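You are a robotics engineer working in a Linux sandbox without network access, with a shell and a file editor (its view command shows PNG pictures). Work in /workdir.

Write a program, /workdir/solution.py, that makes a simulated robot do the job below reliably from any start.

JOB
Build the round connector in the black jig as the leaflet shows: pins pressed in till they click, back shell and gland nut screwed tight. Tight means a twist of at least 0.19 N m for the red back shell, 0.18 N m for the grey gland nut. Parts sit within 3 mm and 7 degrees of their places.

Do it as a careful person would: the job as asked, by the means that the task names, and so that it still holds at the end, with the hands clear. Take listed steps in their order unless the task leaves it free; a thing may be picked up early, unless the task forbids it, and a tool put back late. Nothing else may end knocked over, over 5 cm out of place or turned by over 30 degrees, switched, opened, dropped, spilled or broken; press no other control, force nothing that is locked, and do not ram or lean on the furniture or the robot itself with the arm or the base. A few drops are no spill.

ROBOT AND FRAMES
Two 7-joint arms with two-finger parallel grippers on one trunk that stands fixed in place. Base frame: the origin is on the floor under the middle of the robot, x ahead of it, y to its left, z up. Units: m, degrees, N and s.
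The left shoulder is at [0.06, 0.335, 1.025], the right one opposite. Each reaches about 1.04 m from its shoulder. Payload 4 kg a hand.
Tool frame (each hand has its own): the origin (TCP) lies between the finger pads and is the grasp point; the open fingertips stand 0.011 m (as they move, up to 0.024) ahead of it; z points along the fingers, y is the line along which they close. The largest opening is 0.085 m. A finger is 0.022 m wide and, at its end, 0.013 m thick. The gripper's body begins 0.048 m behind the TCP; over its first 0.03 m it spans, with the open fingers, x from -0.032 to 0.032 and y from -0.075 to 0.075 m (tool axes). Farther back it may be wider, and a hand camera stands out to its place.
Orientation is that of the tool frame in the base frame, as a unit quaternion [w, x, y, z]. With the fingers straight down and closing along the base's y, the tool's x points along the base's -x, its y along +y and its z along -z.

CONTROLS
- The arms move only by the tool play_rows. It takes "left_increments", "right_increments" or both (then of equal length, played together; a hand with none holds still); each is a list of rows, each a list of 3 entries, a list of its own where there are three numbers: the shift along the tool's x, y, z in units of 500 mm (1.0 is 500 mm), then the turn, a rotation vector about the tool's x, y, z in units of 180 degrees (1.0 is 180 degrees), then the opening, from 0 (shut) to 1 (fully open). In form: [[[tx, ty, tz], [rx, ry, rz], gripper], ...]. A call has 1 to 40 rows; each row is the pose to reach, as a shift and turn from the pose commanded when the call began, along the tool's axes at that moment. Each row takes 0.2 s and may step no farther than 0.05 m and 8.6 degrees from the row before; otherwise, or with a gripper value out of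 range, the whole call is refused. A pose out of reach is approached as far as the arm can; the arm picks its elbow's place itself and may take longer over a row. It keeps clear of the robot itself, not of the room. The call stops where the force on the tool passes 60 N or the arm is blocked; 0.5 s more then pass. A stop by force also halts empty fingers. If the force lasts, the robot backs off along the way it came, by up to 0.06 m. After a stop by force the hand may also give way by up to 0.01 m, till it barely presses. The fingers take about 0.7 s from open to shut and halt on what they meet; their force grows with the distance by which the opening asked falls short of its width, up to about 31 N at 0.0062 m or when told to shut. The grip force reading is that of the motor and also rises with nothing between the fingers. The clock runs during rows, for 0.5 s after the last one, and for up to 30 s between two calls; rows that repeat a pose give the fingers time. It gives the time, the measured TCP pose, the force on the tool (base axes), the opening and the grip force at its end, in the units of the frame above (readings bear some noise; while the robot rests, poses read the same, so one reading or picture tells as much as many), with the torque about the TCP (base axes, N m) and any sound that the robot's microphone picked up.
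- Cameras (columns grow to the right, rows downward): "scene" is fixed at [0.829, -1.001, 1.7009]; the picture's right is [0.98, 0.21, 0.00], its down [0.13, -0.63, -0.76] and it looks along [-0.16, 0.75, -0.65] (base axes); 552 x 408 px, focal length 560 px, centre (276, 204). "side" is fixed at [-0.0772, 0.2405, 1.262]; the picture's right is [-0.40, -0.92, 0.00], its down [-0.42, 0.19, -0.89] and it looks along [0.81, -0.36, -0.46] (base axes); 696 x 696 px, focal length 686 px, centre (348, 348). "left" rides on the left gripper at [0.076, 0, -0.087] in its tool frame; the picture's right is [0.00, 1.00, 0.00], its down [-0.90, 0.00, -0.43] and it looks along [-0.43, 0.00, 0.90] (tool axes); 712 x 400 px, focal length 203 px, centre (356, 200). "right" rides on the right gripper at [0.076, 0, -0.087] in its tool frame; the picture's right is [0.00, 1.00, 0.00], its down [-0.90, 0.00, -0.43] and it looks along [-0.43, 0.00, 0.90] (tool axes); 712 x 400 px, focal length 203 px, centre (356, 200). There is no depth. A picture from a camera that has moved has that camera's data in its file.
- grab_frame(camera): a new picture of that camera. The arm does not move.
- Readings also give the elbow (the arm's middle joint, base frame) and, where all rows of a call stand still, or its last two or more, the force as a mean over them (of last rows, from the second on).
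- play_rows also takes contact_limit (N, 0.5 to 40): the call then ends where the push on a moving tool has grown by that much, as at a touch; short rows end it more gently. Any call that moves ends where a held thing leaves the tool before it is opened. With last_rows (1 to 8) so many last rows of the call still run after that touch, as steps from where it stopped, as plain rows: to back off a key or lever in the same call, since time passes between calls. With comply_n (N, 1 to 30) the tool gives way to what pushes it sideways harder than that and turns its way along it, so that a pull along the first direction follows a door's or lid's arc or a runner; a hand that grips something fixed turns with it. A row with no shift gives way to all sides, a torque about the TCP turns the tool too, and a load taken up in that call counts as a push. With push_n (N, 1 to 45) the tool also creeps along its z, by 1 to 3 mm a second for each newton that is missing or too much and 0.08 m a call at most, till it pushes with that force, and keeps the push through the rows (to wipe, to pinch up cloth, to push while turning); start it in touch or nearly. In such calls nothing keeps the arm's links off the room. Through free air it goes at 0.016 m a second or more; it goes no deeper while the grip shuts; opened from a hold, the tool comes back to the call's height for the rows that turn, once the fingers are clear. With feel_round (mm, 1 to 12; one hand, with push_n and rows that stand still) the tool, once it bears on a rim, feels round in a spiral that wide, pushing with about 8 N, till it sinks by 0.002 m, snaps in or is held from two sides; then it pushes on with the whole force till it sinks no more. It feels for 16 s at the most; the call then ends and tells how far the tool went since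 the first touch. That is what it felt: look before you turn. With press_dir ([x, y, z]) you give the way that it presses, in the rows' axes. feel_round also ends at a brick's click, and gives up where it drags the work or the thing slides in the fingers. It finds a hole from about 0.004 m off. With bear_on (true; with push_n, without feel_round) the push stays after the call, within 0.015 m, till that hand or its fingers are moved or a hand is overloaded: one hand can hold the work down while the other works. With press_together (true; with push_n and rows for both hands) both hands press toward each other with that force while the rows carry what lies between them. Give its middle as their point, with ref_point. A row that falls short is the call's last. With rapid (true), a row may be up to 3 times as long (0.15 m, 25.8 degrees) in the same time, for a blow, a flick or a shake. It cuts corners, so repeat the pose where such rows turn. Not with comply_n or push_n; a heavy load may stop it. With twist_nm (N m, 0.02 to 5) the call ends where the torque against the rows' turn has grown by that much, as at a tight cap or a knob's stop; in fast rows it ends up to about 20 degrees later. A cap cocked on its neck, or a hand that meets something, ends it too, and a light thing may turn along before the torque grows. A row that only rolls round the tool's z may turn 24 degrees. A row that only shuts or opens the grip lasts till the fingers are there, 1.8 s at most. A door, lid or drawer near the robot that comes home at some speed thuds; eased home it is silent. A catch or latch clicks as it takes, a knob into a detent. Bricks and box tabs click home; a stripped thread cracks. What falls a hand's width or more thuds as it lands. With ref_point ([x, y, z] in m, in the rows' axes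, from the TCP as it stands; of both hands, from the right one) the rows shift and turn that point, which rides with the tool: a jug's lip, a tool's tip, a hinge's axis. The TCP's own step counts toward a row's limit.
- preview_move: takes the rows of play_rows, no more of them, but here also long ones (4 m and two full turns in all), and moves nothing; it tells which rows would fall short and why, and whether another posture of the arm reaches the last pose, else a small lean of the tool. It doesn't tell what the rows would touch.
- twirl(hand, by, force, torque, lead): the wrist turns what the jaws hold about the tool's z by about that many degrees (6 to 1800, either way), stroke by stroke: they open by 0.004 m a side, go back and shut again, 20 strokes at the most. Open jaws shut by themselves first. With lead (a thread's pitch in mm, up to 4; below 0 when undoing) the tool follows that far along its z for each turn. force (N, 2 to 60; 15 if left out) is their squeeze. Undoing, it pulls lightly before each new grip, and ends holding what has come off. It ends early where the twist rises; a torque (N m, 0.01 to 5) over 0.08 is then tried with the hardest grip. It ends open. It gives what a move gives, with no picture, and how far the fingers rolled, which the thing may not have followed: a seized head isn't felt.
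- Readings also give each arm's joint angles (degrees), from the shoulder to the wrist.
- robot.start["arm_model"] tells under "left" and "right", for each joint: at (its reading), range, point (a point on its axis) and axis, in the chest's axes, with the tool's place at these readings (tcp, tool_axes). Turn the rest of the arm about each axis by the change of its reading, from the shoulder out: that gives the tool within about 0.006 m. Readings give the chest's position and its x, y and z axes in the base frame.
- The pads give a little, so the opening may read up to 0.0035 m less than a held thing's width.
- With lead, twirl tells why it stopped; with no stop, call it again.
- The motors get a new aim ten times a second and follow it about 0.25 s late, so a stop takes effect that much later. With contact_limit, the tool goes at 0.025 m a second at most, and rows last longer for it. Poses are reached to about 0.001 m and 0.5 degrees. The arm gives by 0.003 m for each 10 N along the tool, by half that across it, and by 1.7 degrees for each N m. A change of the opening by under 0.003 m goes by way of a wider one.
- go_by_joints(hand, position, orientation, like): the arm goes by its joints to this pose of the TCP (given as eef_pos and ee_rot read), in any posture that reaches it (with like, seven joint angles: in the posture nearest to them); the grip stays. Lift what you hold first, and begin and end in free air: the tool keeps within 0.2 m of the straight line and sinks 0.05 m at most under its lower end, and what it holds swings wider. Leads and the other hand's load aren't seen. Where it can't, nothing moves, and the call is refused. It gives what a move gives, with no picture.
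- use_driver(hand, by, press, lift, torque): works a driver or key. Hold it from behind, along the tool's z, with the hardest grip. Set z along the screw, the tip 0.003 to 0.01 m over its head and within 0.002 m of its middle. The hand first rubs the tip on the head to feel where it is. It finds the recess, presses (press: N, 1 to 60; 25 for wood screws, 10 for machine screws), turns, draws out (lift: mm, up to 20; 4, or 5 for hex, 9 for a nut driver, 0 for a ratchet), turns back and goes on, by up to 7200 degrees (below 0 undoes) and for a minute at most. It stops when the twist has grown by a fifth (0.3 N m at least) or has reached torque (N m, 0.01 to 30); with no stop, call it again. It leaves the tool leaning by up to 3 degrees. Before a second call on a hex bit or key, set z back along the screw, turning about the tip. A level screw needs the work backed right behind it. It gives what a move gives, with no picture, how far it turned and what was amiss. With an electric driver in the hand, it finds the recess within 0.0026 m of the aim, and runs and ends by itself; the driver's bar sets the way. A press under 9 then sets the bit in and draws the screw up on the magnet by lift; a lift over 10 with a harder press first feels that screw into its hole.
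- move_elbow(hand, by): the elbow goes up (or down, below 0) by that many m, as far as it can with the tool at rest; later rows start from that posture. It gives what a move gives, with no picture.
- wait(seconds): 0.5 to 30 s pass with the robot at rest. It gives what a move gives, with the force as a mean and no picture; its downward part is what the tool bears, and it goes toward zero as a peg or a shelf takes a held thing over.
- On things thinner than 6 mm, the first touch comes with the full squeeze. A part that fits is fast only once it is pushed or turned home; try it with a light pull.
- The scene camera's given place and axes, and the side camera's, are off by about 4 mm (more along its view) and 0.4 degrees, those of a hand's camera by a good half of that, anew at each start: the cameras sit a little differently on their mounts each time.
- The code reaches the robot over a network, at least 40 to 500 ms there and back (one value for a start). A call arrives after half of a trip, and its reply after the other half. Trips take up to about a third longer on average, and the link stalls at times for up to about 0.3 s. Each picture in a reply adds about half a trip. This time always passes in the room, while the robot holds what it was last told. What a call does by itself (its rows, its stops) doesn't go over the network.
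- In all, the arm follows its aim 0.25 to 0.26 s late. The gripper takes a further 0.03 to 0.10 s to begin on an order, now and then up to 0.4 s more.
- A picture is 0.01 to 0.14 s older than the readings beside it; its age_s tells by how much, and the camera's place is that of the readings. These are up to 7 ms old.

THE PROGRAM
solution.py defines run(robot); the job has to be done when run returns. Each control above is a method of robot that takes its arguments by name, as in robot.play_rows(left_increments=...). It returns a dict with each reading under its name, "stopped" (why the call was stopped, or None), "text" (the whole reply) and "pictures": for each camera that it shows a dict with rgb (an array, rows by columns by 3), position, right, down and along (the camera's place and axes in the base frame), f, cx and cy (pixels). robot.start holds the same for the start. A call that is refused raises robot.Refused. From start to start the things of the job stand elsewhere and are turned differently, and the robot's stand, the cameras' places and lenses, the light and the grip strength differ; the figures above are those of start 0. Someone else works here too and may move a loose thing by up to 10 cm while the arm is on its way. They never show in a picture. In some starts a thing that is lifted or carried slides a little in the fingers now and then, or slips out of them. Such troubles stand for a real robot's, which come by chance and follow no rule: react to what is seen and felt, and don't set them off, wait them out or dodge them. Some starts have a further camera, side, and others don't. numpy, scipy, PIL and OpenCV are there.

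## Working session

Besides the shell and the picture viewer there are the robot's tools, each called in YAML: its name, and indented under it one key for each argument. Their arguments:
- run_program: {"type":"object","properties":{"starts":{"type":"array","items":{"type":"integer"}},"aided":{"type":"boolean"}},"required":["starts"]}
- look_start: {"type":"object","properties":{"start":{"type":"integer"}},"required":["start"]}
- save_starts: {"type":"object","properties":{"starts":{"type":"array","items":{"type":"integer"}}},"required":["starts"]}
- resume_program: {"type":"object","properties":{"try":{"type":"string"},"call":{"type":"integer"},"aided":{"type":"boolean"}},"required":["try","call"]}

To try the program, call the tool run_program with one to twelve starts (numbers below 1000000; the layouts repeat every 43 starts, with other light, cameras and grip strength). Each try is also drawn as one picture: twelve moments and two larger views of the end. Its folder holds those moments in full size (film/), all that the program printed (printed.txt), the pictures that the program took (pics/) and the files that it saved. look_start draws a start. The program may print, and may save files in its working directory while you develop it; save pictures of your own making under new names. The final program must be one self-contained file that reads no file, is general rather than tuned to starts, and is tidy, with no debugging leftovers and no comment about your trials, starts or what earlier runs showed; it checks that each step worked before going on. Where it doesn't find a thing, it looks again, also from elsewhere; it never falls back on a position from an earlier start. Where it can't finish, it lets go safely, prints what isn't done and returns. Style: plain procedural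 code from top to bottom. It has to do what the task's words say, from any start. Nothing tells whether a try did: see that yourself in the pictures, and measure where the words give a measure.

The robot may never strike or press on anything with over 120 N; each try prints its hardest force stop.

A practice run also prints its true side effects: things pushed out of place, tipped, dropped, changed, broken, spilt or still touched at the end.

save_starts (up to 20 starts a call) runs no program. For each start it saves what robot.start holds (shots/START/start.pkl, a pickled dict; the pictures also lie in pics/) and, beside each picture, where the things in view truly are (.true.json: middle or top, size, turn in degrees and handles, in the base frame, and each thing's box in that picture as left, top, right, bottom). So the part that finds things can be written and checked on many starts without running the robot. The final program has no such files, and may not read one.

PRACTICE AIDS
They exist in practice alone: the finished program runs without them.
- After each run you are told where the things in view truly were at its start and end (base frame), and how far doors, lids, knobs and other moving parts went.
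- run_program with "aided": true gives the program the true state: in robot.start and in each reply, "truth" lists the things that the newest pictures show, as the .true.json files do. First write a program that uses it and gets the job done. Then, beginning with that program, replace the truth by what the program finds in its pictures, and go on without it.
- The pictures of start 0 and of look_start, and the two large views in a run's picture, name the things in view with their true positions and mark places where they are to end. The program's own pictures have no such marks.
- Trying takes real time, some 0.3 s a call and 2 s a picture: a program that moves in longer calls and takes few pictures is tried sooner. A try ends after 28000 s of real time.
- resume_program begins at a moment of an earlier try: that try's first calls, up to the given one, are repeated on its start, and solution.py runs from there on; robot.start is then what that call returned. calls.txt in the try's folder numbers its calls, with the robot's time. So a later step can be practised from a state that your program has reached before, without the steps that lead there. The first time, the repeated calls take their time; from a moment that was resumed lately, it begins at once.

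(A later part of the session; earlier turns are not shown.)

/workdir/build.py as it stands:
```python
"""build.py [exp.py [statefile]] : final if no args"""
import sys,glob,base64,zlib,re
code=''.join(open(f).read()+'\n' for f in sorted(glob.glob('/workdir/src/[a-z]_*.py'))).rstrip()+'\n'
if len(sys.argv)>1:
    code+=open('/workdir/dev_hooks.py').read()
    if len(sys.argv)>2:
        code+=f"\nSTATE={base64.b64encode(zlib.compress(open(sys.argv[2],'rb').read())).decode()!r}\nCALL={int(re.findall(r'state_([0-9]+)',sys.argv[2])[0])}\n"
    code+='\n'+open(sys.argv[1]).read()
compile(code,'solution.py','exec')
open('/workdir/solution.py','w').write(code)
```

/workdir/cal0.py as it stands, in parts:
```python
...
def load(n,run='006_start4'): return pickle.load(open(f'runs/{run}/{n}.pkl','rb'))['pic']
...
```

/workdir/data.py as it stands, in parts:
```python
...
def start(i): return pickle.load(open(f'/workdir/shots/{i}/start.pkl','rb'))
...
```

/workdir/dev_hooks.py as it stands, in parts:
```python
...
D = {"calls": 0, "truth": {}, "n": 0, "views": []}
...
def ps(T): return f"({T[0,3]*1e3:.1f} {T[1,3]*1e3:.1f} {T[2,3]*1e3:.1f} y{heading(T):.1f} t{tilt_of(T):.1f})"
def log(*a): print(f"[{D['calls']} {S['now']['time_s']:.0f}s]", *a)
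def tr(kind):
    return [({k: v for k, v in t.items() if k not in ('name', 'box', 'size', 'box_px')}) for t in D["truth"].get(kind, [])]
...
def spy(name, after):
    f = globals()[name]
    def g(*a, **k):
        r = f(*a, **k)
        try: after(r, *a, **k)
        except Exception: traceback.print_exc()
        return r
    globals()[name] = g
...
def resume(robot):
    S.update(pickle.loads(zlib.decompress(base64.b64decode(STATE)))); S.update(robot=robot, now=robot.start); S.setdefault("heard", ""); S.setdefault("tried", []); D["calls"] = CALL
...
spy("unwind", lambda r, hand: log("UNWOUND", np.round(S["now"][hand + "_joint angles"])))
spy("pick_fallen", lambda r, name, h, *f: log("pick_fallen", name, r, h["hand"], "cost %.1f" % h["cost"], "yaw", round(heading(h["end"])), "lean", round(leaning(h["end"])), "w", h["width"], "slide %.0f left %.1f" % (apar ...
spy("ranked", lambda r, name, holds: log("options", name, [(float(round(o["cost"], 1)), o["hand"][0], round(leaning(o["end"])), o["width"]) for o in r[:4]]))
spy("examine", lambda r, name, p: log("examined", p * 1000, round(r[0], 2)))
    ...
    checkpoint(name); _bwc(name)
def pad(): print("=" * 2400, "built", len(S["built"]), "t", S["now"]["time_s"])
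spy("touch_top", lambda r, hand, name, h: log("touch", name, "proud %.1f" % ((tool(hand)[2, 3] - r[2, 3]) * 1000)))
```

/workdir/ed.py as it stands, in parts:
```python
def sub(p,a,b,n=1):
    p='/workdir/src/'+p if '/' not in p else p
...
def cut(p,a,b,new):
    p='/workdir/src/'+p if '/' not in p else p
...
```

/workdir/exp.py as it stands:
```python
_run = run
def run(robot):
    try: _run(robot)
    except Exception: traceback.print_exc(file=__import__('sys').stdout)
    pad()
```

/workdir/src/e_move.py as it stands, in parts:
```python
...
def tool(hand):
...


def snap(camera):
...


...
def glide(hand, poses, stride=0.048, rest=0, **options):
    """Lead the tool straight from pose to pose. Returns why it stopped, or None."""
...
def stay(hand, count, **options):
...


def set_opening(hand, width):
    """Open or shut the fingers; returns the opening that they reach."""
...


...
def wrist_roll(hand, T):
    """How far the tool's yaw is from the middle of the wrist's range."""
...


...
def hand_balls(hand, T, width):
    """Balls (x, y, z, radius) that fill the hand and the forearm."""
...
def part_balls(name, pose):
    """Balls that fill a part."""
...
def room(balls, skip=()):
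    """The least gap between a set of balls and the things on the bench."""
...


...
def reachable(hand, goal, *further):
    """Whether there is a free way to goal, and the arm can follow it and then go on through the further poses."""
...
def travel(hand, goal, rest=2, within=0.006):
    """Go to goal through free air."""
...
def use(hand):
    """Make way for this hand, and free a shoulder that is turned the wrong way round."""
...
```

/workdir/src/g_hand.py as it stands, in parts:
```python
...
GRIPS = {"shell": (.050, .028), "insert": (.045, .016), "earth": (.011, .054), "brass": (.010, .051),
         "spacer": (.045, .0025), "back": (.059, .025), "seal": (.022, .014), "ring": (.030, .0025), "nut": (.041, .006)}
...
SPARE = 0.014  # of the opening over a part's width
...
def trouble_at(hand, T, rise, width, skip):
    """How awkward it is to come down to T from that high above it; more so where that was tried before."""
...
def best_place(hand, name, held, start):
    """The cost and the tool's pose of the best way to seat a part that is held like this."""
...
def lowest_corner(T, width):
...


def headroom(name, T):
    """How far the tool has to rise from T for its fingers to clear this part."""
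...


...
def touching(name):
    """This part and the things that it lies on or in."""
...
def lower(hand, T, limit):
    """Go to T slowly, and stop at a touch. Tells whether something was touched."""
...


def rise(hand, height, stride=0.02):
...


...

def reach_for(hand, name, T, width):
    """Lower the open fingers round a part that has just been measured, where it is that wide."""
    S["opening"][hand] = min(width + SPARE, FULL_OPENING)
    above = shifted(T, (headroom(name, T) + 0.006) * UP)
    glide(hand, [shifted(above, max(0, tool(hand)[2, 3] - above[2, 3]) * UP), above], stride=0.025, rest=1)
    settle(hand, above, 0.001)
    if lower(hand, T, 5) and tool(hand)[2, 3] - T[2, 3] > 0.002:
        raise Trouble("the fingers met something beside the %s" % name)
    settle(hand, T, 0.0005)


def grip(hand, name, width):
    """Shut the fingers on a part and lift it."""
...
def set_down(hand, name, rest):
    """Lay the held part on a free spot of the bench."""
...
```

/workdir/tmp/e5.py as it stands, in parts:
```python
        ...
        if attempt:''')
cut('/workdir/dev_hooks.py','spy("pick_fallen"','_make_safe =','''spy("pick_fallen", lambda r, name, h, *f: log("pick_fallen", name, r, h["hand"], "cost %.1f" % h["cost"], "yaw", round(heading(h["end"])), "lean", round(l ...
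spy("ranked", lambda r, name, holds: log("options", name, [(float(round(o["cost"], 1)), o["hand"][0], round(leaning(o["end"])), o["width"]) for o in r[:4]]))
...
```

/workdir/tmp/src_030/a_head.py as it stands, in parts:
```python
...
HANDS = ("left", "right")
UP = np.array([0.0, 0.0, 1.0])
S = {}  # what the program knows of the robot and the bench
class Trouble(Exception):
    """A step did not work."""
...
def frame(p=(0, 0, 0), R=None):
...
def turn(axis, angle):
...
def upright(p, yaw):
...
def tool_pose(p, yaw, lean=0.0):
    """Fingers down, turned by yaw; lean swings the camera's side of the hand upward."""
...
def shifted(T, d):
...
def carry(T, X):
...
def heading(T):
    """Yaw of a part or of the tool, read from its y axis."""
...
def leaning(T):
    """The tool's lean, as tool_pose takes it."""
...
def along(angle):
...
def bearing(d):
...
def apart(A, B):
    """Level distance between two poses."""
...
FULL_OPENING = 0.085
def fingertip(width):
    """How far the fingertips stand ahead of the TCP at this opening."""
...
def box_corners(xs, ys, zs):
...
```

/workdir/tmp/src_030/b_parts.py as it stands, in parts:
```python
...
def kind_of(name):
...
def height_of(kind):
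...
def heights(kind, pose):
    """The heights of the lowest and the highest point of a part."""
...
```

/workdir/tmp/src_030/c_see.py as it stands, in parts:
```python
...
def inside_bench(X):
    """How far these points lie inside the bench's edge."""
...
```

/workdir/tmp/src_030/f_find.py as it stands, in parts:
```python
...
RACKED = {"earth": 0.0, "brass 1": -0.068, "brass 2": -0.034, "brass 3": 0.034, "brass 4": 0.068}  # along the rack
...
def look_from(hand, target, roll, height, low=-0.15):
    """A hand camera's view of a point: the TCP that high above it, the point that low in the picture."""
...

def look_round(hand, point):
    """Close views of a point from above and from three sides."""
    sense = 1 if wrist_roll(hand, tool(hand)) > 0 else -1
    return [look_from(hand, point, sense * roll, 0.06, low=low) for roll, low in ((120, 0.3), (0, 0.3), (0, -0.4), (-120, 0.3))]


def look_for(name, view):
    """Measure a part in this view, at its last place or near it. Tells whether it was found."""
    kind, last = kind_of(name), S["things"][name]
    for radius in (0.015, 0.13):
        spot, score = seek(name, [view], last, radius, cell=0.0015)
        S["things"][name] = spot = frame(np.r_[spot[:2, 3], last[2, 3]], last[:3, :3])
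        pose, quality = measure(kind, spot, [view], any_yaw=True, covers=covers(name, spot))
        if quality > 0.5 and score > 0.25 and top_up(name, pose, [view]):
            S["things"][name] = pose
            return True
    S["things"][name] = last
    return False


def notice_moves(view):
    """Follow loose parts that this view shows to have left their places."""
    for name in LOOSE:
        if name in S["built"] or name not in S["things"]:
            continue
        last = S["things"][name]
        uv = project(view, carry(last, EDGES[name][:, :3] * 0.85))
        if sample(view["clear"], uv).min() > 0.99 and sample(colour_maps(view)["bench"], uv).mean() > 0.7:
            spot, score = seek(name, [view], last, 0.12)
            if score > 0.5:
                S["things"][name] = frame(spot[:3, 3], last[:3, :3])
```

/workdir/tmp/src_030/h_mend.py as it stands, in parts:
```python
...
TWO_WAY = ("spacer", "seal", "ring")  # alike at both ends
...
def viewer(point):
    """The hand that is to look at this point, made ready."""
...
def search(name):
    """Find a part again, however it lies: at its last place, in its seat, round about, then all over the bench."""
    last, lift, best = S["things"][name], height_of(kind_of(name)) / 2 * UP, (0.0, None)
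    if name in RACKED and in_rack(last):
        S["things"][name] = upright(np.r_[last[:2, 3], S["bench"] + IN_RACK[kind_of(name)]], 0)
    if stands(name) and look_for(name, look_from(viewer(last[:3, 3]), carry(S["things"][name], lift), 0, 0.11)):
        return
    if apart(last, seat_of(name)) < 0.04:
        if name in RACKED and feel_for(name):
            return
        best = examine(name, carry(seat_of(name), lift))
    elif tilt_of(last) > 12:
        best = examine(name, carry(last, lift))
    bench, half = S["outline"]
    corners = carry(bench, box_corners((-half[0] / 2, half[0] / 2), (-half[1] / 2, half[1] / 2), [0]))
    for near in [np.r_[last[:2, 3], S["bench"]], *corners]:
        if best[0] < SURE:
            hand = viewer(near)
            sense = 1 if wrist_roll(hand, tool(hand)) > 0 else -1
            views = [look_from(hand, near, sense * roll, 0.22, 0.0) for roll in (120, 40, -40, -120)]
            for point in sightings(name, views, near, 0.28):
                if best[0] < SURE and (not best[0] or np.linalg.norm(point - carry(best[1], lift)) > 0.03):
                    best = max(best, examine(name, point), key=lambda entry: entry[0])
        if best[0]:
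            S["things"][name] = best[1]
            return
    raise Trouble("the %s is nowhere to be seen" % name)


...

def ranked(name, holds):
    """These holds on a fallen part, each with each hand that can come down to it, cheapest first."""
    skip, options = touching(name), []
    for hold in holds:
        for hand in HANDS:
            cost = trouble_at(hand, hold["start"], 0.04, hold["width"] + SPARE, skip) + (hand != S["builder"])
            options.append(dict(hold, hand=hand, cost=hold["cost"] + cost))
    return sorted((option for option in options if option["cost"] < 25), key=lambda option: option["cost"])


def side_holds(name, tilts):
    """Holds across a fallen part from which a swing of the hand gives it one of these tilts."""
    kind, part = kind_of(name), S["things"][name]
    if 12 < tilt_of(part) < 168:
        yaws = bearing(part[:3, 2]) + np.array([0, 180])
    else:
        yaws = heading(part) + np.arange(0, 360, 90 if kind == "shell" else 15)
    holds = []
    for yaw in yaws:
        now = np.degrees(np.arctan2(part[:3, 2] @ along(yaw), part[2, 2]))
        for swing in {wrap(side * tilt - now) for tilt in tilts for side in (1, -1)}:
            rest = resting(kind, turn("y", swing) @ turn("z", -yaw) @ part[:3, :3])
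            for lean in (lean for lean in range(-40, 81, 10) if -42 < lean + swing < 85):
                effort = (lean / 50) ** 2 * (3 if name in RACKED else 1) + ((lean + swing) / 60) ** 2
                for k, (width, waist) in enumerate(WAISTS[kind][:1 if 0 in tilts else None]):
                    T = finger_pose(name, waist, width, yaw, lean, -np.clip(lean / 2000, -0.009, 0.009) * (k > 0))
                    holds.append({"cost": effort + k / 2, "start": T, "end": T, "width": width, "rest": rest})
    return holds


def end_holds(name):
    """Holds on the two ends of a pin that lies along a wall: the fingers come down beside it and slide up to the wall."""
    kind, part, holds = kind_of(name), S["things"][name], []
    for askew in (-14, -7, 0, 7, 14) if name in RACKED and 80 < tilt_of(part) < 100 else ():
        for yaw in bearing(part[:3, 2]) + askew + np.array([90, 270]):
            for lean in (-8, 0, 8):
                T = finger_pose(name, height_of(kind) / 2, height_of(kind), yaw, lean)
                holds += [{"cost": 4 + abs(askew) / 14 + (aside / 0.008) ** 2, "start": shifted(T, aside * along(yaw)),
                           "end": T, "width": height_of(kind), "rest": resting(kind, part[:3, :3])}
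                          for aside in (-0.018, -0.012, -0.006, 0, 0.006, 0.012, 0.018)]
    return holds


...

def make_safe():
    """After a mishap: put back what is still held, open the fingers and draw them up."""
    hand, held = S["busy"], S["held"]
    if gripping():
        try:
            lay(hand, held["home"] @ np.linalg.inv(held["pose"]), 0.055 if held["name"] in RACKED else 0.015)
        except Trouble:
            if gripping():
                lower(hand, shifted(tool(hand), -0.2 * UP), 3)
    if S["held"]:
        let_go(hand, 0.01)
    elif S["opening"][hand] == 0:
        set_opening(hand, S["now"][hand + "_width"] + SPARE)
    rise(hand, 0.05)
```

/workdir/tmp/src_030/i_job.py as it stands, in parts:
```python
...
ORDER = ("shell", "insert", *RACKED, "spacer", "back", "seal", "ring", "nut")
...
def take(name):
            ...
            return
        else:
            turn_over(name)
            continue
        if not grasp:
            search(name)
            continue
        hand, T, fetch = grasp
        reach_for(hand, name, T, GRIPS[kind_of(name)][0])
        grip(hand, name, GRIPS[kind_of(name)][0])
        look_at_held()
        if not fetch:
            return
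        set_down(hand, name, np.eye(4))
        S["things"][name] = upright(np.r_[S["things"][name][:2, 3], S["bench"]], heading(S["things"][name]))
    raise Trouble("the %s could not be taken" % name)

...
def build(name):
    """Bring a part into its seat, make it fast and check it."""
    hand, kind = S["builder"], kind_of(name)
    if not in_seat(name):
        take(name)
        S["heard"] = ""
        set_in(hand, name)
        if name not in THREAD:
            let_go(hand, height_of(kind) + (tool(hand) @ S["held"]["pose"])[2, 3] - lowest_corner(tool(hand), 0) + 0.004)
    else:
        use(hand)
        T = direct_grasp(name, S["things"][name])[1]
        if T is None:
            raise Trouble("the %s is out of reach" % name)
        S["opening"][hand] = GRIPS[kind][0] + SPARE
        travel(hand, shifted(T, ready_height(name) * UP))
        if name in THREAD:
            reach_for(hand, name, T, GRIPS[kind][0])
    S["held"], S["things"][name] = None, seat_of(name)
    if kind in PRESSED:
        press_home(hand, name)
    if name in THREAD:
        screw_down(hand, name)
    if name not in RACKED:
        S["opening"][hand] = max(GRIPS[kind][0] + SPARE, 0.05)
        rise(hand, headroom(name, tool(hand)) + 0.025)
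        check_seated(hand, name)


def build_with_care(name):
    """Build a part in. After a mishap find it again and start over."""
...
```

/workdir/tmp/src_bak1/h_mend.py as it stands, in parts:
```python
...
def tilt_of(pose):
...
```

```bash
cd /workdir && python - <<'E'
from ed import *
cut('src/h_mend.py','def ranked(','def side_holds(','''def ranked(name, holds):
    """These holds on a fallen part, each with each hand that can come down to it, cheapest first."""
    skip, options = touching(name), []
    for hold in holds:
        for hand in HANDS:
            cost = max(trouble_at(hand, T, 0.04, hold["opening"], skip) for T in hold["poses"]) + (hand != S["builder"])
            options.append(dict(hold, hand=hand, cost=hold["cost"] + cost))
    return sorted((option for option in options if option["cost"] < 25), key=lambda option: option["cost"])


''')
sub('src/h_mend.py','''holds.append({"cost": effort + k / 2, "start": T, "end": T, "width": width, "rest": rest})''',
 '''holds.append({"cost": effort + k / 2, "poses": [T], "width": width, "opening": width + SPARE, "rest": rest})''')
cut('src/h_mend.py','def end_holds(','def make_safe(','''def shoves(name):
    """Ways for the shut fingertips to get behind a hemmed-in part and push it out into the open."""
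    part = S["things"][name]
    balls, steps, holds = part_balls(name, part), np.arange(0, 0.14, 0.01), []
    middle = np.r_[balls[:, :2].mean(0), heights(kind_of(name), part)[0] + 0.002]
    for course in range(0, 360, 8):
        path = np.outer(steps, np.r_[along(course), 0])
        free = np.minimum(room(balls + path[:, None], [name]), inside_bench(middle + path[:, :3]) - 0.03)
        gain = (np.minimum(free, 0.035) - free[0] - 0.05 * steps) * (np.minimum.accumulate(free) > min(free[0], 0) - 0.002)
        behind = ((balls[:, :3] - middle) @ along(course) - balls[:, 3]).min() - 0.018
        for yaw, lean, aside in box_corners((90, -90), (-12, 0, 12), np.arange(-0.012, 0.013, 0.006)) if gain.max() > 0.01 else ():
            T = tool_pose((0, 0, 0), course + yaw, lean)
            tip = carry(T, fingertip(0) * UP) * (1, 1, 0) + lowest_corner(T, 0) * UP
            T = shifted(T, middle + behind * along(course) + aside * along(course + 90) - tip)
            holds.append({"cost": 5 - 120 * gain.max() + (aside / 0.008) ** 2 + abs(lean) / 24, "opening": 0.0,
                          "poses": [shifted(T, share * path[gain.argmax(), :3]) for share in (0, 0.3, 0.6, 1)]})
    return holds


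def go_over(name, hold, *further):
    """Bring the hand over a hold if the arm can go down to it and on through the further poses. Tells whether it could."""
    hand, T = hold["hand"], hold["poses"][0]
    use(hand)
    S["opening"][hand] = min(hold["opening"], FULL_OPENING)
    above = shifted(T, (headroom(name, T) + 0.015) * UP)
    if not reachable(hand, above, *hold["poses"], *further):
        return False
    S["tried"].append(T)
    travel(hand, above)
    return True


def pick_fallen(name, hold, *further):
    """Take a part by this hold. Tells whether the arm could go there."""
    if not go_over(name, hold, *further):
        return False
    reach_for(hold["hand"], name, hold["poses"][0], hold["opening"])
    grip(hold["hand"], name, hold["width"])
    return True


def pick_fallen_pin(name):
    """Take a lying pin so that the building hand can seat it. Tells whether there was a way."""
    options = []
    for hold in ranked(name, side_holds(name, [0])):
        if hold["hand"] == S["builder"]:
            T = hold["poses"][0]
            cost, seated = best_place(S["builder"], name, np.linalg.inv(T) @ S["things"][name], T)
            options.append((hold["cost"] + cost, hold, seated))
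    return any(pick_fallen(name, hold, shifted(hold["poses"][0], 0.08 * UP), shifted(seated, 0.06 * UP), seated)
               for cost, hold, seated in sorted(options, key=lambda option: option[0]) if cost < 8)


def push_free(name):
    """Push a hemmed-in part out into the open. Tells whether there was a way."""
    for hold in ranked(name, shoves(name))[:8]:
        if go_over(name, hold):
            hand, first, last = hold["hand"], hold["poses"][0], hold["poses"][-1]
            reach_for(hand, name, first, 0.0)
            glide(hand, [last], stride=0.005, contact_limit=5)
            S["things"][name] = shifted(S["things"][name], (tool(hand) - first)[:3, 3] * (1, 1, 0))
            rise(hand, headroom(name, first) + 0.03)
            return True
    return False


def relay(name, holds):
    """Take a fallen part by the first of these holds that the arm can reach and lay it down anew. Tells whether it could."""
    for hold in holds:
        if pick_fallen(name, hold):
            set_down(hold["hand"], name, hold["rest"])
            if name in TWO_WAY and tilt_of(S["things"][name]) > 170:
                S["things"][name] = S["things"][name] @ frame(height_of(name) * UP, turn("y", 180))
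            return True
    return False


def turn_over(name):
    """Stand a fallen part up on the bench, or else bring it where that is easier."""
    standing = [] if name in RACKED else ranked(name, side_holds(name, [0, 180] if name in TWO_WAY else [0]))
    lying = ranked(name, side_holds(name, [88 if name in RACKED else 90]))
    easy = [hold for hold in standing[:8] + lying[:8] if hold["cost"] < 6]
    if not (relay(name, easy) or push_free(name) or relay(name, lying[:12])):
        raise Trouble("the %s lies where the fingers cannot take it" % name)
    search(name)


''')
sub('src/g_hand.py','''def reach_for(hand, name, T, width):
    """Lower the open fingers round a part that has just been measured, where it is that wide."""
    S["opening"][hand] = min(width + SPARE, FULL_OPENING)
''','''def reach_for(hand, name, T, opening):
    """Lower the fingers, that far open, to a part that has just been measured."""
    S["opening"][hand] = min(opening, FULL_OPENING)
''')
sub('src/i_job.py','reach_for(hand, name, T, GRIPS[kind_of(name)][0])','reach_for(hand, name, T, GRIPS[kind_of(name)][0] + SPARE)')
sub('src/i_job.py','reach_for(hand, name, T, GRIPS[kind][0])','reach_for(hand, name, T, GRIPS[kind][0] + SPARE)')
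# tolerant looks
cut('src/f_find.py','def look_round(','def look_for(','''def look_round(hand, point, stances=((120, 0.06, 0.3), (0, 0.06, 0.3), (0, 0.06, -0.4), (-120, 0.06, 0.3))):
    """Views of a point from as many of these stances as the arm can take; unless told, close ones from all round."""
    sense, views = 1 if wrist_roll(hand, tool(hand)) > 0 else -1, []
    for roll, height, low in stances:
        try:
            views.append(look_from(hand, point, sense * roll, height, low))
        except Trouble as trouble:
            print("No view from that side:", trouble)
    return views or [snap(hand)]


def follow_rack(pin):
    """Shift the rack to its middle pin or turn it to another one, just measured in it, and with it the other pins."""
    rack, at = S["things"]["rack"], S["things"][pin][:3, 3]
    if np.linalg.norm((at - carry(rack, np.array([RACKED[pin], 0, 0])))[:2]) > (0.008 if RACKED[pin] else 0.13):
        return
    S["things"]["rack"] = (upright(rack[:3, 3], bearing((at - rack[:3, 3]) * RACKED[pin])) if RACKED[pin]
                           else frame((*at[:2], rack[2, 3]), rack[:3, :3]))
    for name in list(RACKED)[list(RACKED).index(pin) + 1:]:
        S["things"][name] = S["things"]["rack"] @ np.linalg.inv(rack) @ S["things"][name]


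''')
sub('src/h_mend.py','''            hand = viewer(near)
            sense = 1 if wrist_roll(hand, tool(hand)) > 0 else -1
            views = [look_from(hand, near, sense * roll, 0.22, 0.0) for roll in (120, 40, -40, -120)]
''','''            views = look_round(viewer(near), near, [(roll, 0.22, 0.0) for roll in (120, 40, -40, -120)])
''')
E
grep -n "look_for" src/*.py
```

```text
src/f_find.py:130:def look_for(name, view):
src/h_mend.py:227:    if stands(name) and look_for(name, look_from(viewer(last[:3, 3]), carry(S["things"][name], lift), 0, 0.11)):
src/i_job.py:20:        seen = look_for(name, view)
```

```bash
cd /workdir && python - <<'E'
from ed import *
cut('src/f_find.py','def follow_rack(','def look_for(','''def follow_rack(pin):
    """Shift the rack with its pins to the earth pin, or turn it to an end pin, which has just been measured in it."""
    rack = S["things"]["rack"]
    d = (S["things"][pin] - rack)[:3, 3] * (1, 1, 0)
    if pin == "earth":
        S["things"]["rack"] = shifted(rack, d)
    elif abs(np.linalg.norm(d) - abs(RACKED[pin])) < 0.003 < abs(RACKED[pin]) - 0.05:
        S["things"]["rack"] = upright(rack[:3, 3], bearing(d * RACKED[pin]))
    for name in set(RACKED) - set(S["built"]) - {pin}:
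        S["things"][name] = S["things"]["rack"] @ np.linalg.inv(rack) @ S["things"][name]


''')
sub('src/f_find.py','''    elif abs(np.linalg.norm(d) - abs(RACKED[pin])) < 0.003 < abs(RACKED[pin]) - 0.05:''','''    elif pin == "brass 1" and abs(np.linalg.norm(d) + RACKED[pin]) < 0.003:''')
sub('src/f_find.py','bearing(d * RACKED[pin])','bearing(-d)')
sub('src/f_find.py','turn it to an end pin, which has just been measured in it','turn it to the first brass pin, just measured in it')
sub('src/i_job.py','''        notice_moves(view)
''','''        notice_moves(view)
        if seen and name in RACKED:
            follow_rack(name)
''')
sub('/workdir/dev_hooks.py','''spy("pick_fallen", lambda r, name, h, *f: log("pick_fallen", name, r, h["hand"], "cost %.1f" % h["cost"], "yaw", round(heading(h["end"])), "lean", round(leaning(h["end"])), "w", h["width"], "slide %.0f left %.1f" % (apart(h["start"], h["end"]) * 1000, apart(tool(h["hand"]), h["end"]) * 1000),''',
'''spy("push_free", lambda r, name: log("PUSHED", name, r, ps(S["things"][name])))
spy("follow_rack", lambda r, name: log("rack", ps(S["things"]["rack"]), tr("rack")))
spy("go_over", lambda r, name, h, *f: log("pick_fallen", name, r, h["hand"], "cost %.1f" % h["cost"], "yaw", round(heading(h["poses"][0])), "lean", round(leaning(h["poses"][0])), "open", h["opening"], "slide %.0f" % (apart(h["poses"][0], h["poses"][-1]) * 1000),''')
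sub('/workdir/dev_hooks.py','''round(leaning(o["end"])), o["width"])''','''round(leaning(o["poses"][0])), round(o["opening"], 3))''')
E
sed -i 's/pick_fallen\\|/pick_fallen\\|PUSHED\\|No view\\|/' odd.sh
ls runs/030_start36/state_*; cat > t10.py <<'E'
from ev import *
f=sorted(glob.glob('runs/030_start36/state_*mishap.pkl'))[-2]; S.update(pickle.load(open(f,'rb'))); print(f)
t=time.time(); H=shoves('seal'); print(len(H)); R=ranked('seal',H); print(time.time()-t)
print(ps(S['things']['seal']),ps(S['things']['jig']))
for h in R[:8]: print(round(h['cost'],1),h['hand'],ps(h['poses'][0]),ps(h['poses'][-1]))
E
python t10.py; cat exp5.py
```

```text
runs/030_start36/state_0015_shell.pkl
runs/030_start36/state_0026_mishap.pkl
runs/030_start36/state_0068_insert.pkl
runs/030_start36/state_0082_mishap.pkl
runs/030_start36/state_0127_earth.pkl
runs/030_start36/state_0151_brass1.pkl
runs/030_start36/state_0176_brass2.pkl
runs/030_start36/state_0208_brass3.pkl
runs/030_start36/state_0234_brass4.pkl
runs/030_start36/state_0262_spacer.pkl
runs/030_start36/state_0278_mishap.pkl
runs/030_start36/state_0329_back.pkl
runs/030_start36/state_0345_mishap.pkl
runs/030_start36/state_0401_seal.pkl
runs/030_start36/state_0428_mishap.pkl
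runs/030_start36/state_0466_mishap.pkl
runs/030_start36/state_0477_mishap.pkl
runs/030_start36/state_0486_mishap.pkl
runs/030_start36/state_0495_mishap.pkl
runs/030_start36/state_0504_mishap.pkl
runs/030_start36/state_0513_mishap.pkl
runs/030_start36/state_0522_mishap.pkl
runs/030_start36/state_0523_mishap.pkl
runs/030_start36/state_0522_mishap.pkl
750
33.62287187576294
(593.59 155.88 750.84 yaw -61.5 tilt 90.0) (572.76 77.72 739.96 yaw -45.2 tilt 0.0)
3.5 left (579.09 170.62 766.10 yaw -130.0 tilt 180.0) (671.01 93.49 766.10 yaw -130.0 tilt 180.0)
3.6 left (575.23 166.02 766.10 yaw -130.0 tilt 180.0) (667.16 88.89 766.10 yaw -130.0 tilt 180.0)
3.7 left (575.74 167.73 766.10 yaw -122.0 tilt 180.0) (660.54 114.73 766.10 yaw -122.0 tilt 180.0)
3.7 left (582.84 172.95 766.10 yaw -138.0 tilt 180.0) (669.83 76.34 766.10 yaw -138.0 tilt 180.0)
3.8 left (582.32 174.46 767.86 yaw -130.0 tilt 168.0) (674.24 97.33 767.86 yaw -130.0 tilt 168.0)
3.9 left (578.46 169.87 767.86 yaw -130.0 tilt 168.0) (670.38 92.73 767.86 yaw -130.0 tilt 168.0)
4.0 left (625.09 129.20 766.10 yaw -134.0 tilt 180.0) (589.13 163.94 766.10 yaw -134.0 tilt 180.0)
4.0 left (582.32 174.46 767.86 yaw 50.0 tilt 168.0) (674.24 97.33 767.86 yaw 50.0 tilt 168.0)
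def run(robot):
    global ORDER; resume(robot)
    try:
        name = ORDER[len(S["built"])]
        ORDER = ORDER[:7]; make_safe(); search(name); build_with_care(name)
    except Exception: traceback.print_exc(file=__import__('sys').stdout)
    pad()
```

```bash
cd /workdir && sed -i 's/free\[0\] - 0.05 \* steps/free[0] - 0.1 * steps/' src/h_mend.py && cat > exp6.py <<'E'
def run(robot):
    global ORDER; resume(robot)
    try:
        name = ORDER[len(S["built"])]
        make_safe(); search(name); build_with_care(name)
    except Exception: traceback.print_exc(file=__import__('sys').stdout)
    pad()
E
python build.py exp6.py runs/030_start36/state_0477_mishap.pkl; sed -n 470,480p runs/030_start36/calls.txt
```

```text
470 1248.0 s grab_frame
471 1253.6 s play_rows
472 1254.0 s grab_frame
473 1256.9 s play_rows
474 1257.4 s grab_frame
475 1262.7 s play_rows
476 1263.2 s grab_frame
477 1279.6 s play_rows
478 1282.0 s play_rows
479 1282.6 s grab_frame
480 1288.6 s play_rows
```

resume_program:
  try: "030_start36"
  call: 477
  aided: true

```text
start 36: the program ran to its end; ended at 1730 s after 178 calls; force stops 0; side effects: pc spacer on the floor; picture: runs/031_start36/film.png
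truly, at the start (base frame, m): flanged shell middle [0.376, 0.099, 0.759], turned -153.0 degrees; orange insert middle [0.302, 0.233, 0.753], turned 61.0 degrees; white pin spacer middle [0.618, -0.087, 0.746], turned -147.0 degrees; black rubber seal middle [0.742, 0.079, 0.751], turned 76.0 degrees; yellow clamp ring middle [0.506, 0.012, 0.746], turned 76.0 degrees; green earth pin middle [0.456, 0.227, 0.777], turned -53.0 degrees; brass pin middle [0.415, 0.281, 0.778], turned -53.0 degrees; brass pin middle [0.435, 0.254, 0.778], turned -53.0 degrees; brass pin middle [0.476, 0.2, 0.778], turned -53.0 degrees; brass pin middle [0.496, 0.173, 0.778], turned -53.0 degrees; red back shell middle [0.782, -0.137, 0.778], turned 172.0 degrees; grey gland nut middle [0.684, -0.201, 0.753], turned -108.0 degrees; pin rack middle [0.456, 0.227, 0.765], turned -53.0 degrees; leaflet middle [0.746, 0.292, 0.873], turned -49.0 degrees
truly, at the end (base frame, m): flanged shell middle [0.573, 0.077, 0.763], turned -45.0 degrees; orange insert middle [0.302, 0.233, 0.753], turned 61.0 degrees; white pin spacer middle [0.778, -0.153, 0.006], turned 119.0 degrees; black rubber seal middle [0.574, 0.076, 0.753], turned 47.0 degrees; yellow clamp ring middle [0.506, 0.012, 0.746], turned 76.0 degrees; green earth pin middle [0.456, 0.227, 0.777], turned -53.0 degrees; brass pin middle [0.415, 0.281, 0.778], turned -53.0 degrees; brass pin middle [0.435, 0.254, 0.778], turned -53.0 degrees; brass pin middle [0.476, 0.2, 0.778], turned -53.0 degrees; brass pin middle [0.496, 0.173, 0.778], turned -53.0 degrees; red back shell middle [0.777, -0.121, 0.778], turned -127.0 degrees; grey gland nut middle [0.684, -0.201, 0.753], turned -108.0 degrees; pin rack middle [0.456, 0.227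, 0.765], turned -53.0 degrees; leaflet middle [0.746, 0.292, 0.873], turned -49.0 degrees
truly, parts that move: door lever turns from 0 (shut) to 40 (open) degrees: -0 at the start, -0 to -0 on the way, -0 at the end; door turns from 0 (shut) to 100 (open) degrees: 0 at the start, 0 to 0 on the way, 0 at the end
is nowhere to be seen" % name)
<run_path>.Trouble: the seal is nowhere to be seen
=================================================================================================================================================================================================================================================================================================================================================================================================================================================================================================================================================================================================================================================================================================================================================================================================================================================================================================================================================================================================================================================================================================================================================================================================================================================================================================================================================================================================================================================================================================================================================================================================================================================================================================================================================================================================================================================================================================================================================================================================================================================================================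=============================================================================================================================================================================================================================================================================================================================================================================================================== built 9 t 1729.5
```

```bash
cd /workdir && cat > chaos_wedge.py <<'E'
import random
_travel = travel
DROP = {}
def travel(hand, goal, **k):
    h = S["held"]
    if h and DROP.pop(h["name"], 0):
        name = h["name"]; options = []
        for _ in range(150):
            base = RNG.choice(["rack", "rack", "jig"]) if name in RACKED else "jig"
            B = S["things"][base]; side = RNG.choice([1, -1]); way = RNG.choice([1, -1])
            half, span = (0.022, 0.03) if base == "rack" else (0.046, 0.02)
            if name in RACKED: P = B @ frame((RNG.uniform(-span, span) - 0.03 * way, side * (half + 0.0075), 0.003), turn("y", 14 * way))
            else: P = B @ frame((RNG.uniform(-span, span), side * (half + 0.002), 0.034))
            T = P @ frame(R=turn("z", RNG.uniform(0, 360))) @ np.linalg.inv(h["pose"])
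            if name in RACKED:
                yaw = heading(B) + RNG.choice([0, 180]); T = tool_pose((0, 0, 0), yaw, RNG.choice([14, -14]))
                Q = T @ h["pose"]; way = np.sign(Q[:3, 2] @ B[:3, 0])
                T = shifted(T, carry(B, np.array([RNG.uniform(-span, span) - 0.03 * way, side * (half + 0.0075), 0.004])) - Q[:3, 3])
            options.append((trouble_at(hand, T, 0.06, h["width"] + 0.010, (name, base)) + RNG.random() + 2 * (base == "jig" and name in RACKED and RNG.random() < .97) + 500 * max(0, 0.001 - room(hand_balls(hand, T, h["width"] + 0.006), (name,))), T))
        c, T = min(options, key=lambda o: o[0])
        if c < 5:
            _travel(hand, shifted(T, 0.06 * UP)); lower(hand, T, 3)
            P = tool(hand) @ h["pose"]; D["drop"] = P
            log("FORCED DROP", name, ps(P), "h %.0f jig %.0f" % ((P[2, 3] - S["bench"]) * 1e3, apart(P, S["things"]["jig"]) * 1e3))
            set_opening(hand, h["width"] + 0.010); stay(hand, 4); rise(hand, 0.06); set_opening(hand, 0)
            raise Trouble("forced drop")
    _travel(hand, goal, **k)
def ran(r, name):
    if "drop" in D: log("FOUND ran %.0f" % (apart(D.pop("drop"), S["things"][name]) * 1e3), "edge %.0f" % (inside_bench(S["things"][name][:3, 3]) * 1e3))
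spy("search", ran)
_run = run
def run(robot):
    global RNG, ORDER
    RNG = random.Random(str(robot.start["left_eef_pos"]))
    for name in list(RACKED)[:4] + ["seal", "ring", "nut", "insert"]: DROP[name] = 1
    try: _run(robot)
    except Exception: traceback.print_exc(file=__import__('sys').stdout)
    pad()
E
sed -i 's/print("=" \* 2400, "built"/print("=" * 2400, "built"/' dev_hooks.py; python build.py chaos_wedge.py
```

```text
(no output)
```

run_program:
  starts: [1,15,22,38]
  aided: true

```text
start 1: the program ran to its end; ended at 3716 s after 1226 calls; force stops 0; side effects: none; picture: runs/032_start1/film.png
truly, at the start (base frame, m): flanged shell middle [0.464, 0.068, 0.759], turned -1.0 degrees; orange insert middle [0.397, 0.149, 0.753], turned 161.0 degrees; white pin spacer middle [0.787, -0.242, 0.746], turned -32.0 degrees; black rubber seal middle [0.658, 0.052, 0.751], turned -175.0 degrees; yellow clamp ring middle [0.432, -0.023, 0.746], turned 88.0 degrees; green earth pin middle [0.558, 0.154, 0.777], turned -43.0 degrees; brass pin middle [0.509, 0.2, 0.778], turned -43.0 degrees; brass pin middle [0.534, 0.177, 0.778], turned -43.0 degrees; brass pin middle [0.583, 0.131, 0.778], turned -43.0 degrees; brass pin middle [0.608, 0.108, 0.778], turned -43.0 degrees; red back shell middle [0.895, -0.147, 0.778], turned 23.0 degrees; grey gland nut middle [0.703, 0.005, 0.753], turned -44.0 degrees; pin rack middle [0.558, 0.154, 0.765], turned -43.0 degrees; leaflet middle [0.816, 0.157, 0.873], turned -48.0 degrees; door lever middle [0.538, 0.695, 1.021], turned to -0.0 degrees (shut 0.0, open 40.0)
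truly, at the end (base frame, m): flanged shell middle [0.608, -0.028, 0.763], turned -44.0 degrees; orange insert middle [0.609, -0.027, 0.783], turned -44.0 degrees; white pin spacer middle [0.608, -0.028, 0.802], turned 28.0 degrees; black rubber seal middle [0.608, -0.029, 0.845], turned 163.0 degrees; yellow clamp ring middle [0.608, -0.029, 0.852], turned 33.0 degrees; green earth pin middle [0.618, -0.018, 0.783], turned -7.0 degrees; brass pin middle [0.621, -0.034, 0.785], turned -45.0 degrees; brass pin middle [0.606, -0.042, 0.785], turned 148.0 degrees; brass pin middle [0.594, -0.031, 0.785], turned 12.0 degrees; brass pin middle [0.601, -0.015, 0.785], turned 57.0 degrees; red back shell middle [0.608, -0.028, 0.808], turned 100.0 degrees; grey gland nut middle [0.608, -0.028, 0.849], turned -12.0 degrees; door lever middle [0.538, 0.695, 1.021], turned to -0.0 degrees (shut 0.0, open 40.0); door middle [0.334, 0.899, 0.999], turned to -0.0 degrees (shut 0.0, open 100.0)
truly, parts that move: door lever turns from 0 (shut) to 40 (open) degrees: -0 at the start, -0 to -0 on the way, -0 at the end; door turns from 0 (shut) to 100 (open) degrees: -0 at the start, -0 to -0 on the way, -0 at the end
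ase, trunk or arm so far': '68 N', 'stops so far': '5'} [0.2, 0.2, 0.5] w 0.0548
===============================================================================================================================================================================================================================================================================================================================================================================================================================================================================================================================================================================================================================================================================================================================================================================================================================================================================================================================================================================================================================================================================================================================================================================================================================================================================================================================================================================================================================================================================================================================================================================================================================================================================================================================================================================================================================================================================================================================================================================================================================================================================================================================================================================================================================================================================================================================================================================================================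================================================================================= built 12 t 3715.8

start 15: the program ran to its end; ended at 1128 s after 348 calls; force stops 1, the hardest at 62 N; side effects: none; picture: runs/032_start15/film.png
truly, at the start (base frame, m): flanged shell middle [0.417, 0.009, 0.759], turned -143.0 degrees; orange insert middle [0.508, -0.158, 0.753], turned 157.0 degrees; white pin spacer middle [0.598, -0.213, 0.746], turned -24.0 degrees; black rubber seal middle [0.523, -0.026, 0.751], turned 110.0 degrees; yellow clamp ring middle [0.701, -0.175, 0.746], turned 57.0 degrees; green earth pin middle [0.484, 0.092, 0.777], turned -46.0 degrees; brass pin middle [0.437, 0.141, 0.778], turned -46.0 degrees; brass pin middle [0.46, 0.116, 0.778], turned -46.0 degrees; brass pin middle [0.508, 0.067, 0.778], turned -46.0 degrees; brass pin middle [0.531, 0.043, 0.778], turned -46.0 degrees; red back shell middle [0.941, -0.158, 0.778], turned 159.0 degrees; grey gland nut middle [0.669, -0.29, 0.753], turned -164.0 degrees; pin rack middle [0.484, 0.092, 0.765], turned -46.0 degrees; leaflet middle [0.755, 0.041, 0.873], turned -43.0 degrees; door lever middle [0.538, 0.625, 1.021], turned to -0.0 degrees (shut 0.0, open 40.0)
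truly, at the end (base frame, m): flanged shell middle [0.608, -0.099, 0.763], turned -45.0 degrees; orange insert middle [0.609, -0.099, 0.783], turned -45.0 degrees; white pin spacer middle [0.598, -0.213, 0.746], turned -24.0 degrees; black rubber seal middle [0.523, -0.026, 0.751], turned 110.0 degrees; yellow clamp ring middle [0.701, -0.175, 0.746], turned 57.0 degrees; green earth pin middle [0.478, 0.053, 0.745], turned 40.0 degrees; brass pin middle [0.437, 0.141, 0.778], turned -46.0 degrees; brass pin middle [0.46, 0.116, 0.778], turned -46.0 degrees; brass pin middle [0.508, 0.067, 0.778], turned -46.0 degrees; brass pin middle [0.531, 0.043, 0.778], turned -46.0 degrees; red back shell middle [0.941, -0.158, 0.778], turned 159.0 degrees; grey gland nut middle [0.669, -0.29, 0.753], turned -164.0 degrees; door middle [0.334, 0.829, 0.999], turned to 0.0 degrees (shut 0.0, open 100.0); door lever middle [0.538, 0.625, 1.021], turned to -0.0 degrees (shut 0.0, open 40.0)
truly, parts that move: door lever turns from 0 (shut) to 40 (open) degrees: -0 at the start, -0 to -0 on the way, -0 at the end; door turns from 0 (shut) to 100 (open) degrees: 0 at the start, 0 to 0 on the way, 0 at the end
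] play_rows {'stops so far': '1, the hardest at 62 N'} [-0.2, 0.1, -0.6] w 0.0854
==============================================================================================================================================================================================================================================================================================================================================================================================================================================================================================================================================================================================================================================================================================================================================================================================================================================================================================================================================================================================================================================================================================================================================================================================================================================================================================================================================================================================================================================================================================================================================================================================================================================================================================================================================================================================================================================================================================================================================================================================================================================================================================================================================================================================================================================================================================================================================================================================================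================================================================================== built 2 t 1127.8

start 22: the program ran to its end; ended at 1078 s after 420 calls; force stops 0; side effects: none; picture: runs/032_start22/film.png
truly, at the start (base frame, m): flanged shell middle [0.529, -0.176, 0.759], turned -27.0 degrees; orange insert middle [0.409, -0.015, 0.753], turned 0.0 degrees; white pin spacer middle [0.925, -0.196, 0.746], turned 11.0 degrees; black rubber seal middle [0.492, -0.048, 0.751], turned 121.0 degrees; yellow clamp ring middle [0.738, -0.086, 0.746], turned 54.0 degrees; green earth pin middle [0.548, 0.037, 0.777], turned -58.0 degrees; brass pin middle [0.512, 0.095, 0.778], turned -58.0 degrees; brass pin middle [0.53, 0.066, 0.778], turned -58.0 degrees; brass pin middle [0.566, 0.008, 0.778], turned -58.0 degrees; brass pin middle [0.584, -0.021, 0.778], turned -58.0 degrees; red back shell middle [0.769, -0.279, 0.778], turned -84.0 degrees; grey gland nut middle [0.643, -0.267, 0.753], turned 149.0 degrees; pin rack middle [0.548, 0.037, 0.765], turned -58.0 degrees
truly, at the end (base frame, m): flanged shell middle [0.643, -0.134, 0.763], turned -45.0 degrees; orange insert middle [0.644, -0.133, 0.783], turned -45.0 degrees; white pin spacer middle [0.925, -0.196, 0.746], turned 11.0 degrees; black rubber seal middle [0.492, -0.048, 0.751], turned 121.0 degrees; yellow clamp ring middle [0.794, -0.154, 0.746], turned 54.0 degrees; green earth pin middle [0.654, -0.124, 0.783], turned 176.0 degrees; brass pin middle [0.512, 0.095, 0.778], turned -58.0 degrees; brass pin middle [0.53, 0.066, 0.778], turned -58.0 degrees; brass pin middle [0.566, 0.009, 0.778], turned -58.0 degrees; brass pin middle [0.438, 0.021, 0.744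], turned -148.0 degrees; red back shell middle [0.769, -0.279, 0.778], turned -84.0 degrees; grey gland nut middle [0.643, -0.267, 0.753], turned 149.0 degrees; pin rack middle [0.548, 0.038, 0.765], turned -58.0 degrees; leaflet middle [0.804, 0.08, 0.873], turned -40.0 degrees
truly, parts that move: door turns from 0 (shut) to 100 (open) degrees: 0 at the start, 0 to 0 on the way, 0 at the end; door lever turns from 0 (shut) to 40 (open) degrees: -0 at the start, -0 to -0 on the way, -0 at the end
checkpoint mishap
The hand could not be parked: there is no free way for the hand
===================================================================================================================================================================================================================================================================================================================================================================================================================================================================================================================================================================================================================================================================================================================================================================================================================================================================================================================================================================================================================================================================================================================================================================================================================================================================================================================================================================================================================================================================================================================================================================================================================================================================================================================================================================================================================================================================================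============================================================================================================================================================================================================================================================================================================================================================================================================================================================================================================================================================================================================= built 3 t 1077.5

start 38: the program ran to its end; ended at 1191 s after 389 calls; force stops 0; side effects: none; picture: runs/032_start38/film.png
truly, at the start (base frame, m): flanged shell middle [0.456, 0.131, 0.759], turned 20.0 degrees; orange insert middle [0.374, 0.235, 0.753], turned 145.0 degrees; white pin spacer middle [0.855, -0.196, 0.746], turned -140.0 degrees; black rubber seal middle [0.764, -0.208, 0.751], turned 90.0 degrees; yellow clamp ring middle [0.785, 0.017, 0.746], turned 148.0 degrees; green earth pin middle [0.585, 0.221, 0.777], turned -77.0 degrees; brass pin middle [0.569, 0.288, 0.778], turned -77.0 degrees; brass pin middle [0.577, 0.254, 0.778], turned -77.0 degrees; brass pin middle [0.592, 0.188, 0.778], turned -77.0 degrees; brass pin middle [0.6, 0.155, 0.778], turned -77.0 degrees; red back shell middle [0.832, -0.051, 0.778], turned -116.0 degrees; grey gland nut middle [0.709, -0.103, 0.753], turned -87.0 degrees; pin rack middle [0.585, 0.221, 0.765], turned -77.0 degrees
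truly, at the end (base frame, m): flanged shell middle [0.679, 0.042, 0.763], turned -45.0 degrees; orange insert middle [0.68, 0.044, 0.783], turned -44.0 degrees; white pin spacer middle [0.855, -0.196, 0.746], turned -140.0 degrees; black rubber seal middle [0.764, -0.208, 0.751], turned 90.0 degrees; yellow clamp ring middle [0.785, 0.017, 0.746], turned 148.0 degrees; green earth pin middle [0.621, 0.207, 0.745], turned -165.0 degrees; brass pin middle [0.569, 0.288, 0.778], turned -77.0 degrees; brass pin middle [0.577, 0.254, 0.778], turned -77.0 degrees; brass pin middle [0.592, 0.188, 0.778], turned -77.0 degrees; brass pin middle [0.6, 0.155, 0.778], turned -77.0 degrees; red back shell middle [0.832, -0.051, 0.778], turned -116.0 degrees; grey gland nut middle [0.709, -0.103, 0.753], turned -87.0 degrees; door middle [0.404, 0.97, 0.999], turned to 0.0 degrees (shut 0.0, open 100.0)
truly, parts that move: door lever turns from 0 (shut) to 40 (open) degrees: -0 at the start, -0 to -0 on the way, -0 at the end; door turns from 0 (shut) to 100 (open) degrees: 0 at the start, 0 to 0 on the way, 0 at the end
-165.0, 'tilt': 88, 'foot_top_z': [0.736, 0.754]}]}
[387 1184s] checkpoint mishap
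================================================================================================================================================================================================================================================================================================================================================================================================================================================================================================================================================================================================================================================================================================================================================================================================================================================================================================================================================================================================================================================================================================================================================================================================================================================================================================================================================================================================================================================================================================================================================================================================================================================================================================================================================================================================================================================================================================================================================================================================================================================================================================================================================================================================================================================================================================================================================================================================================================================================================================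 built 2 t 1190.6
```

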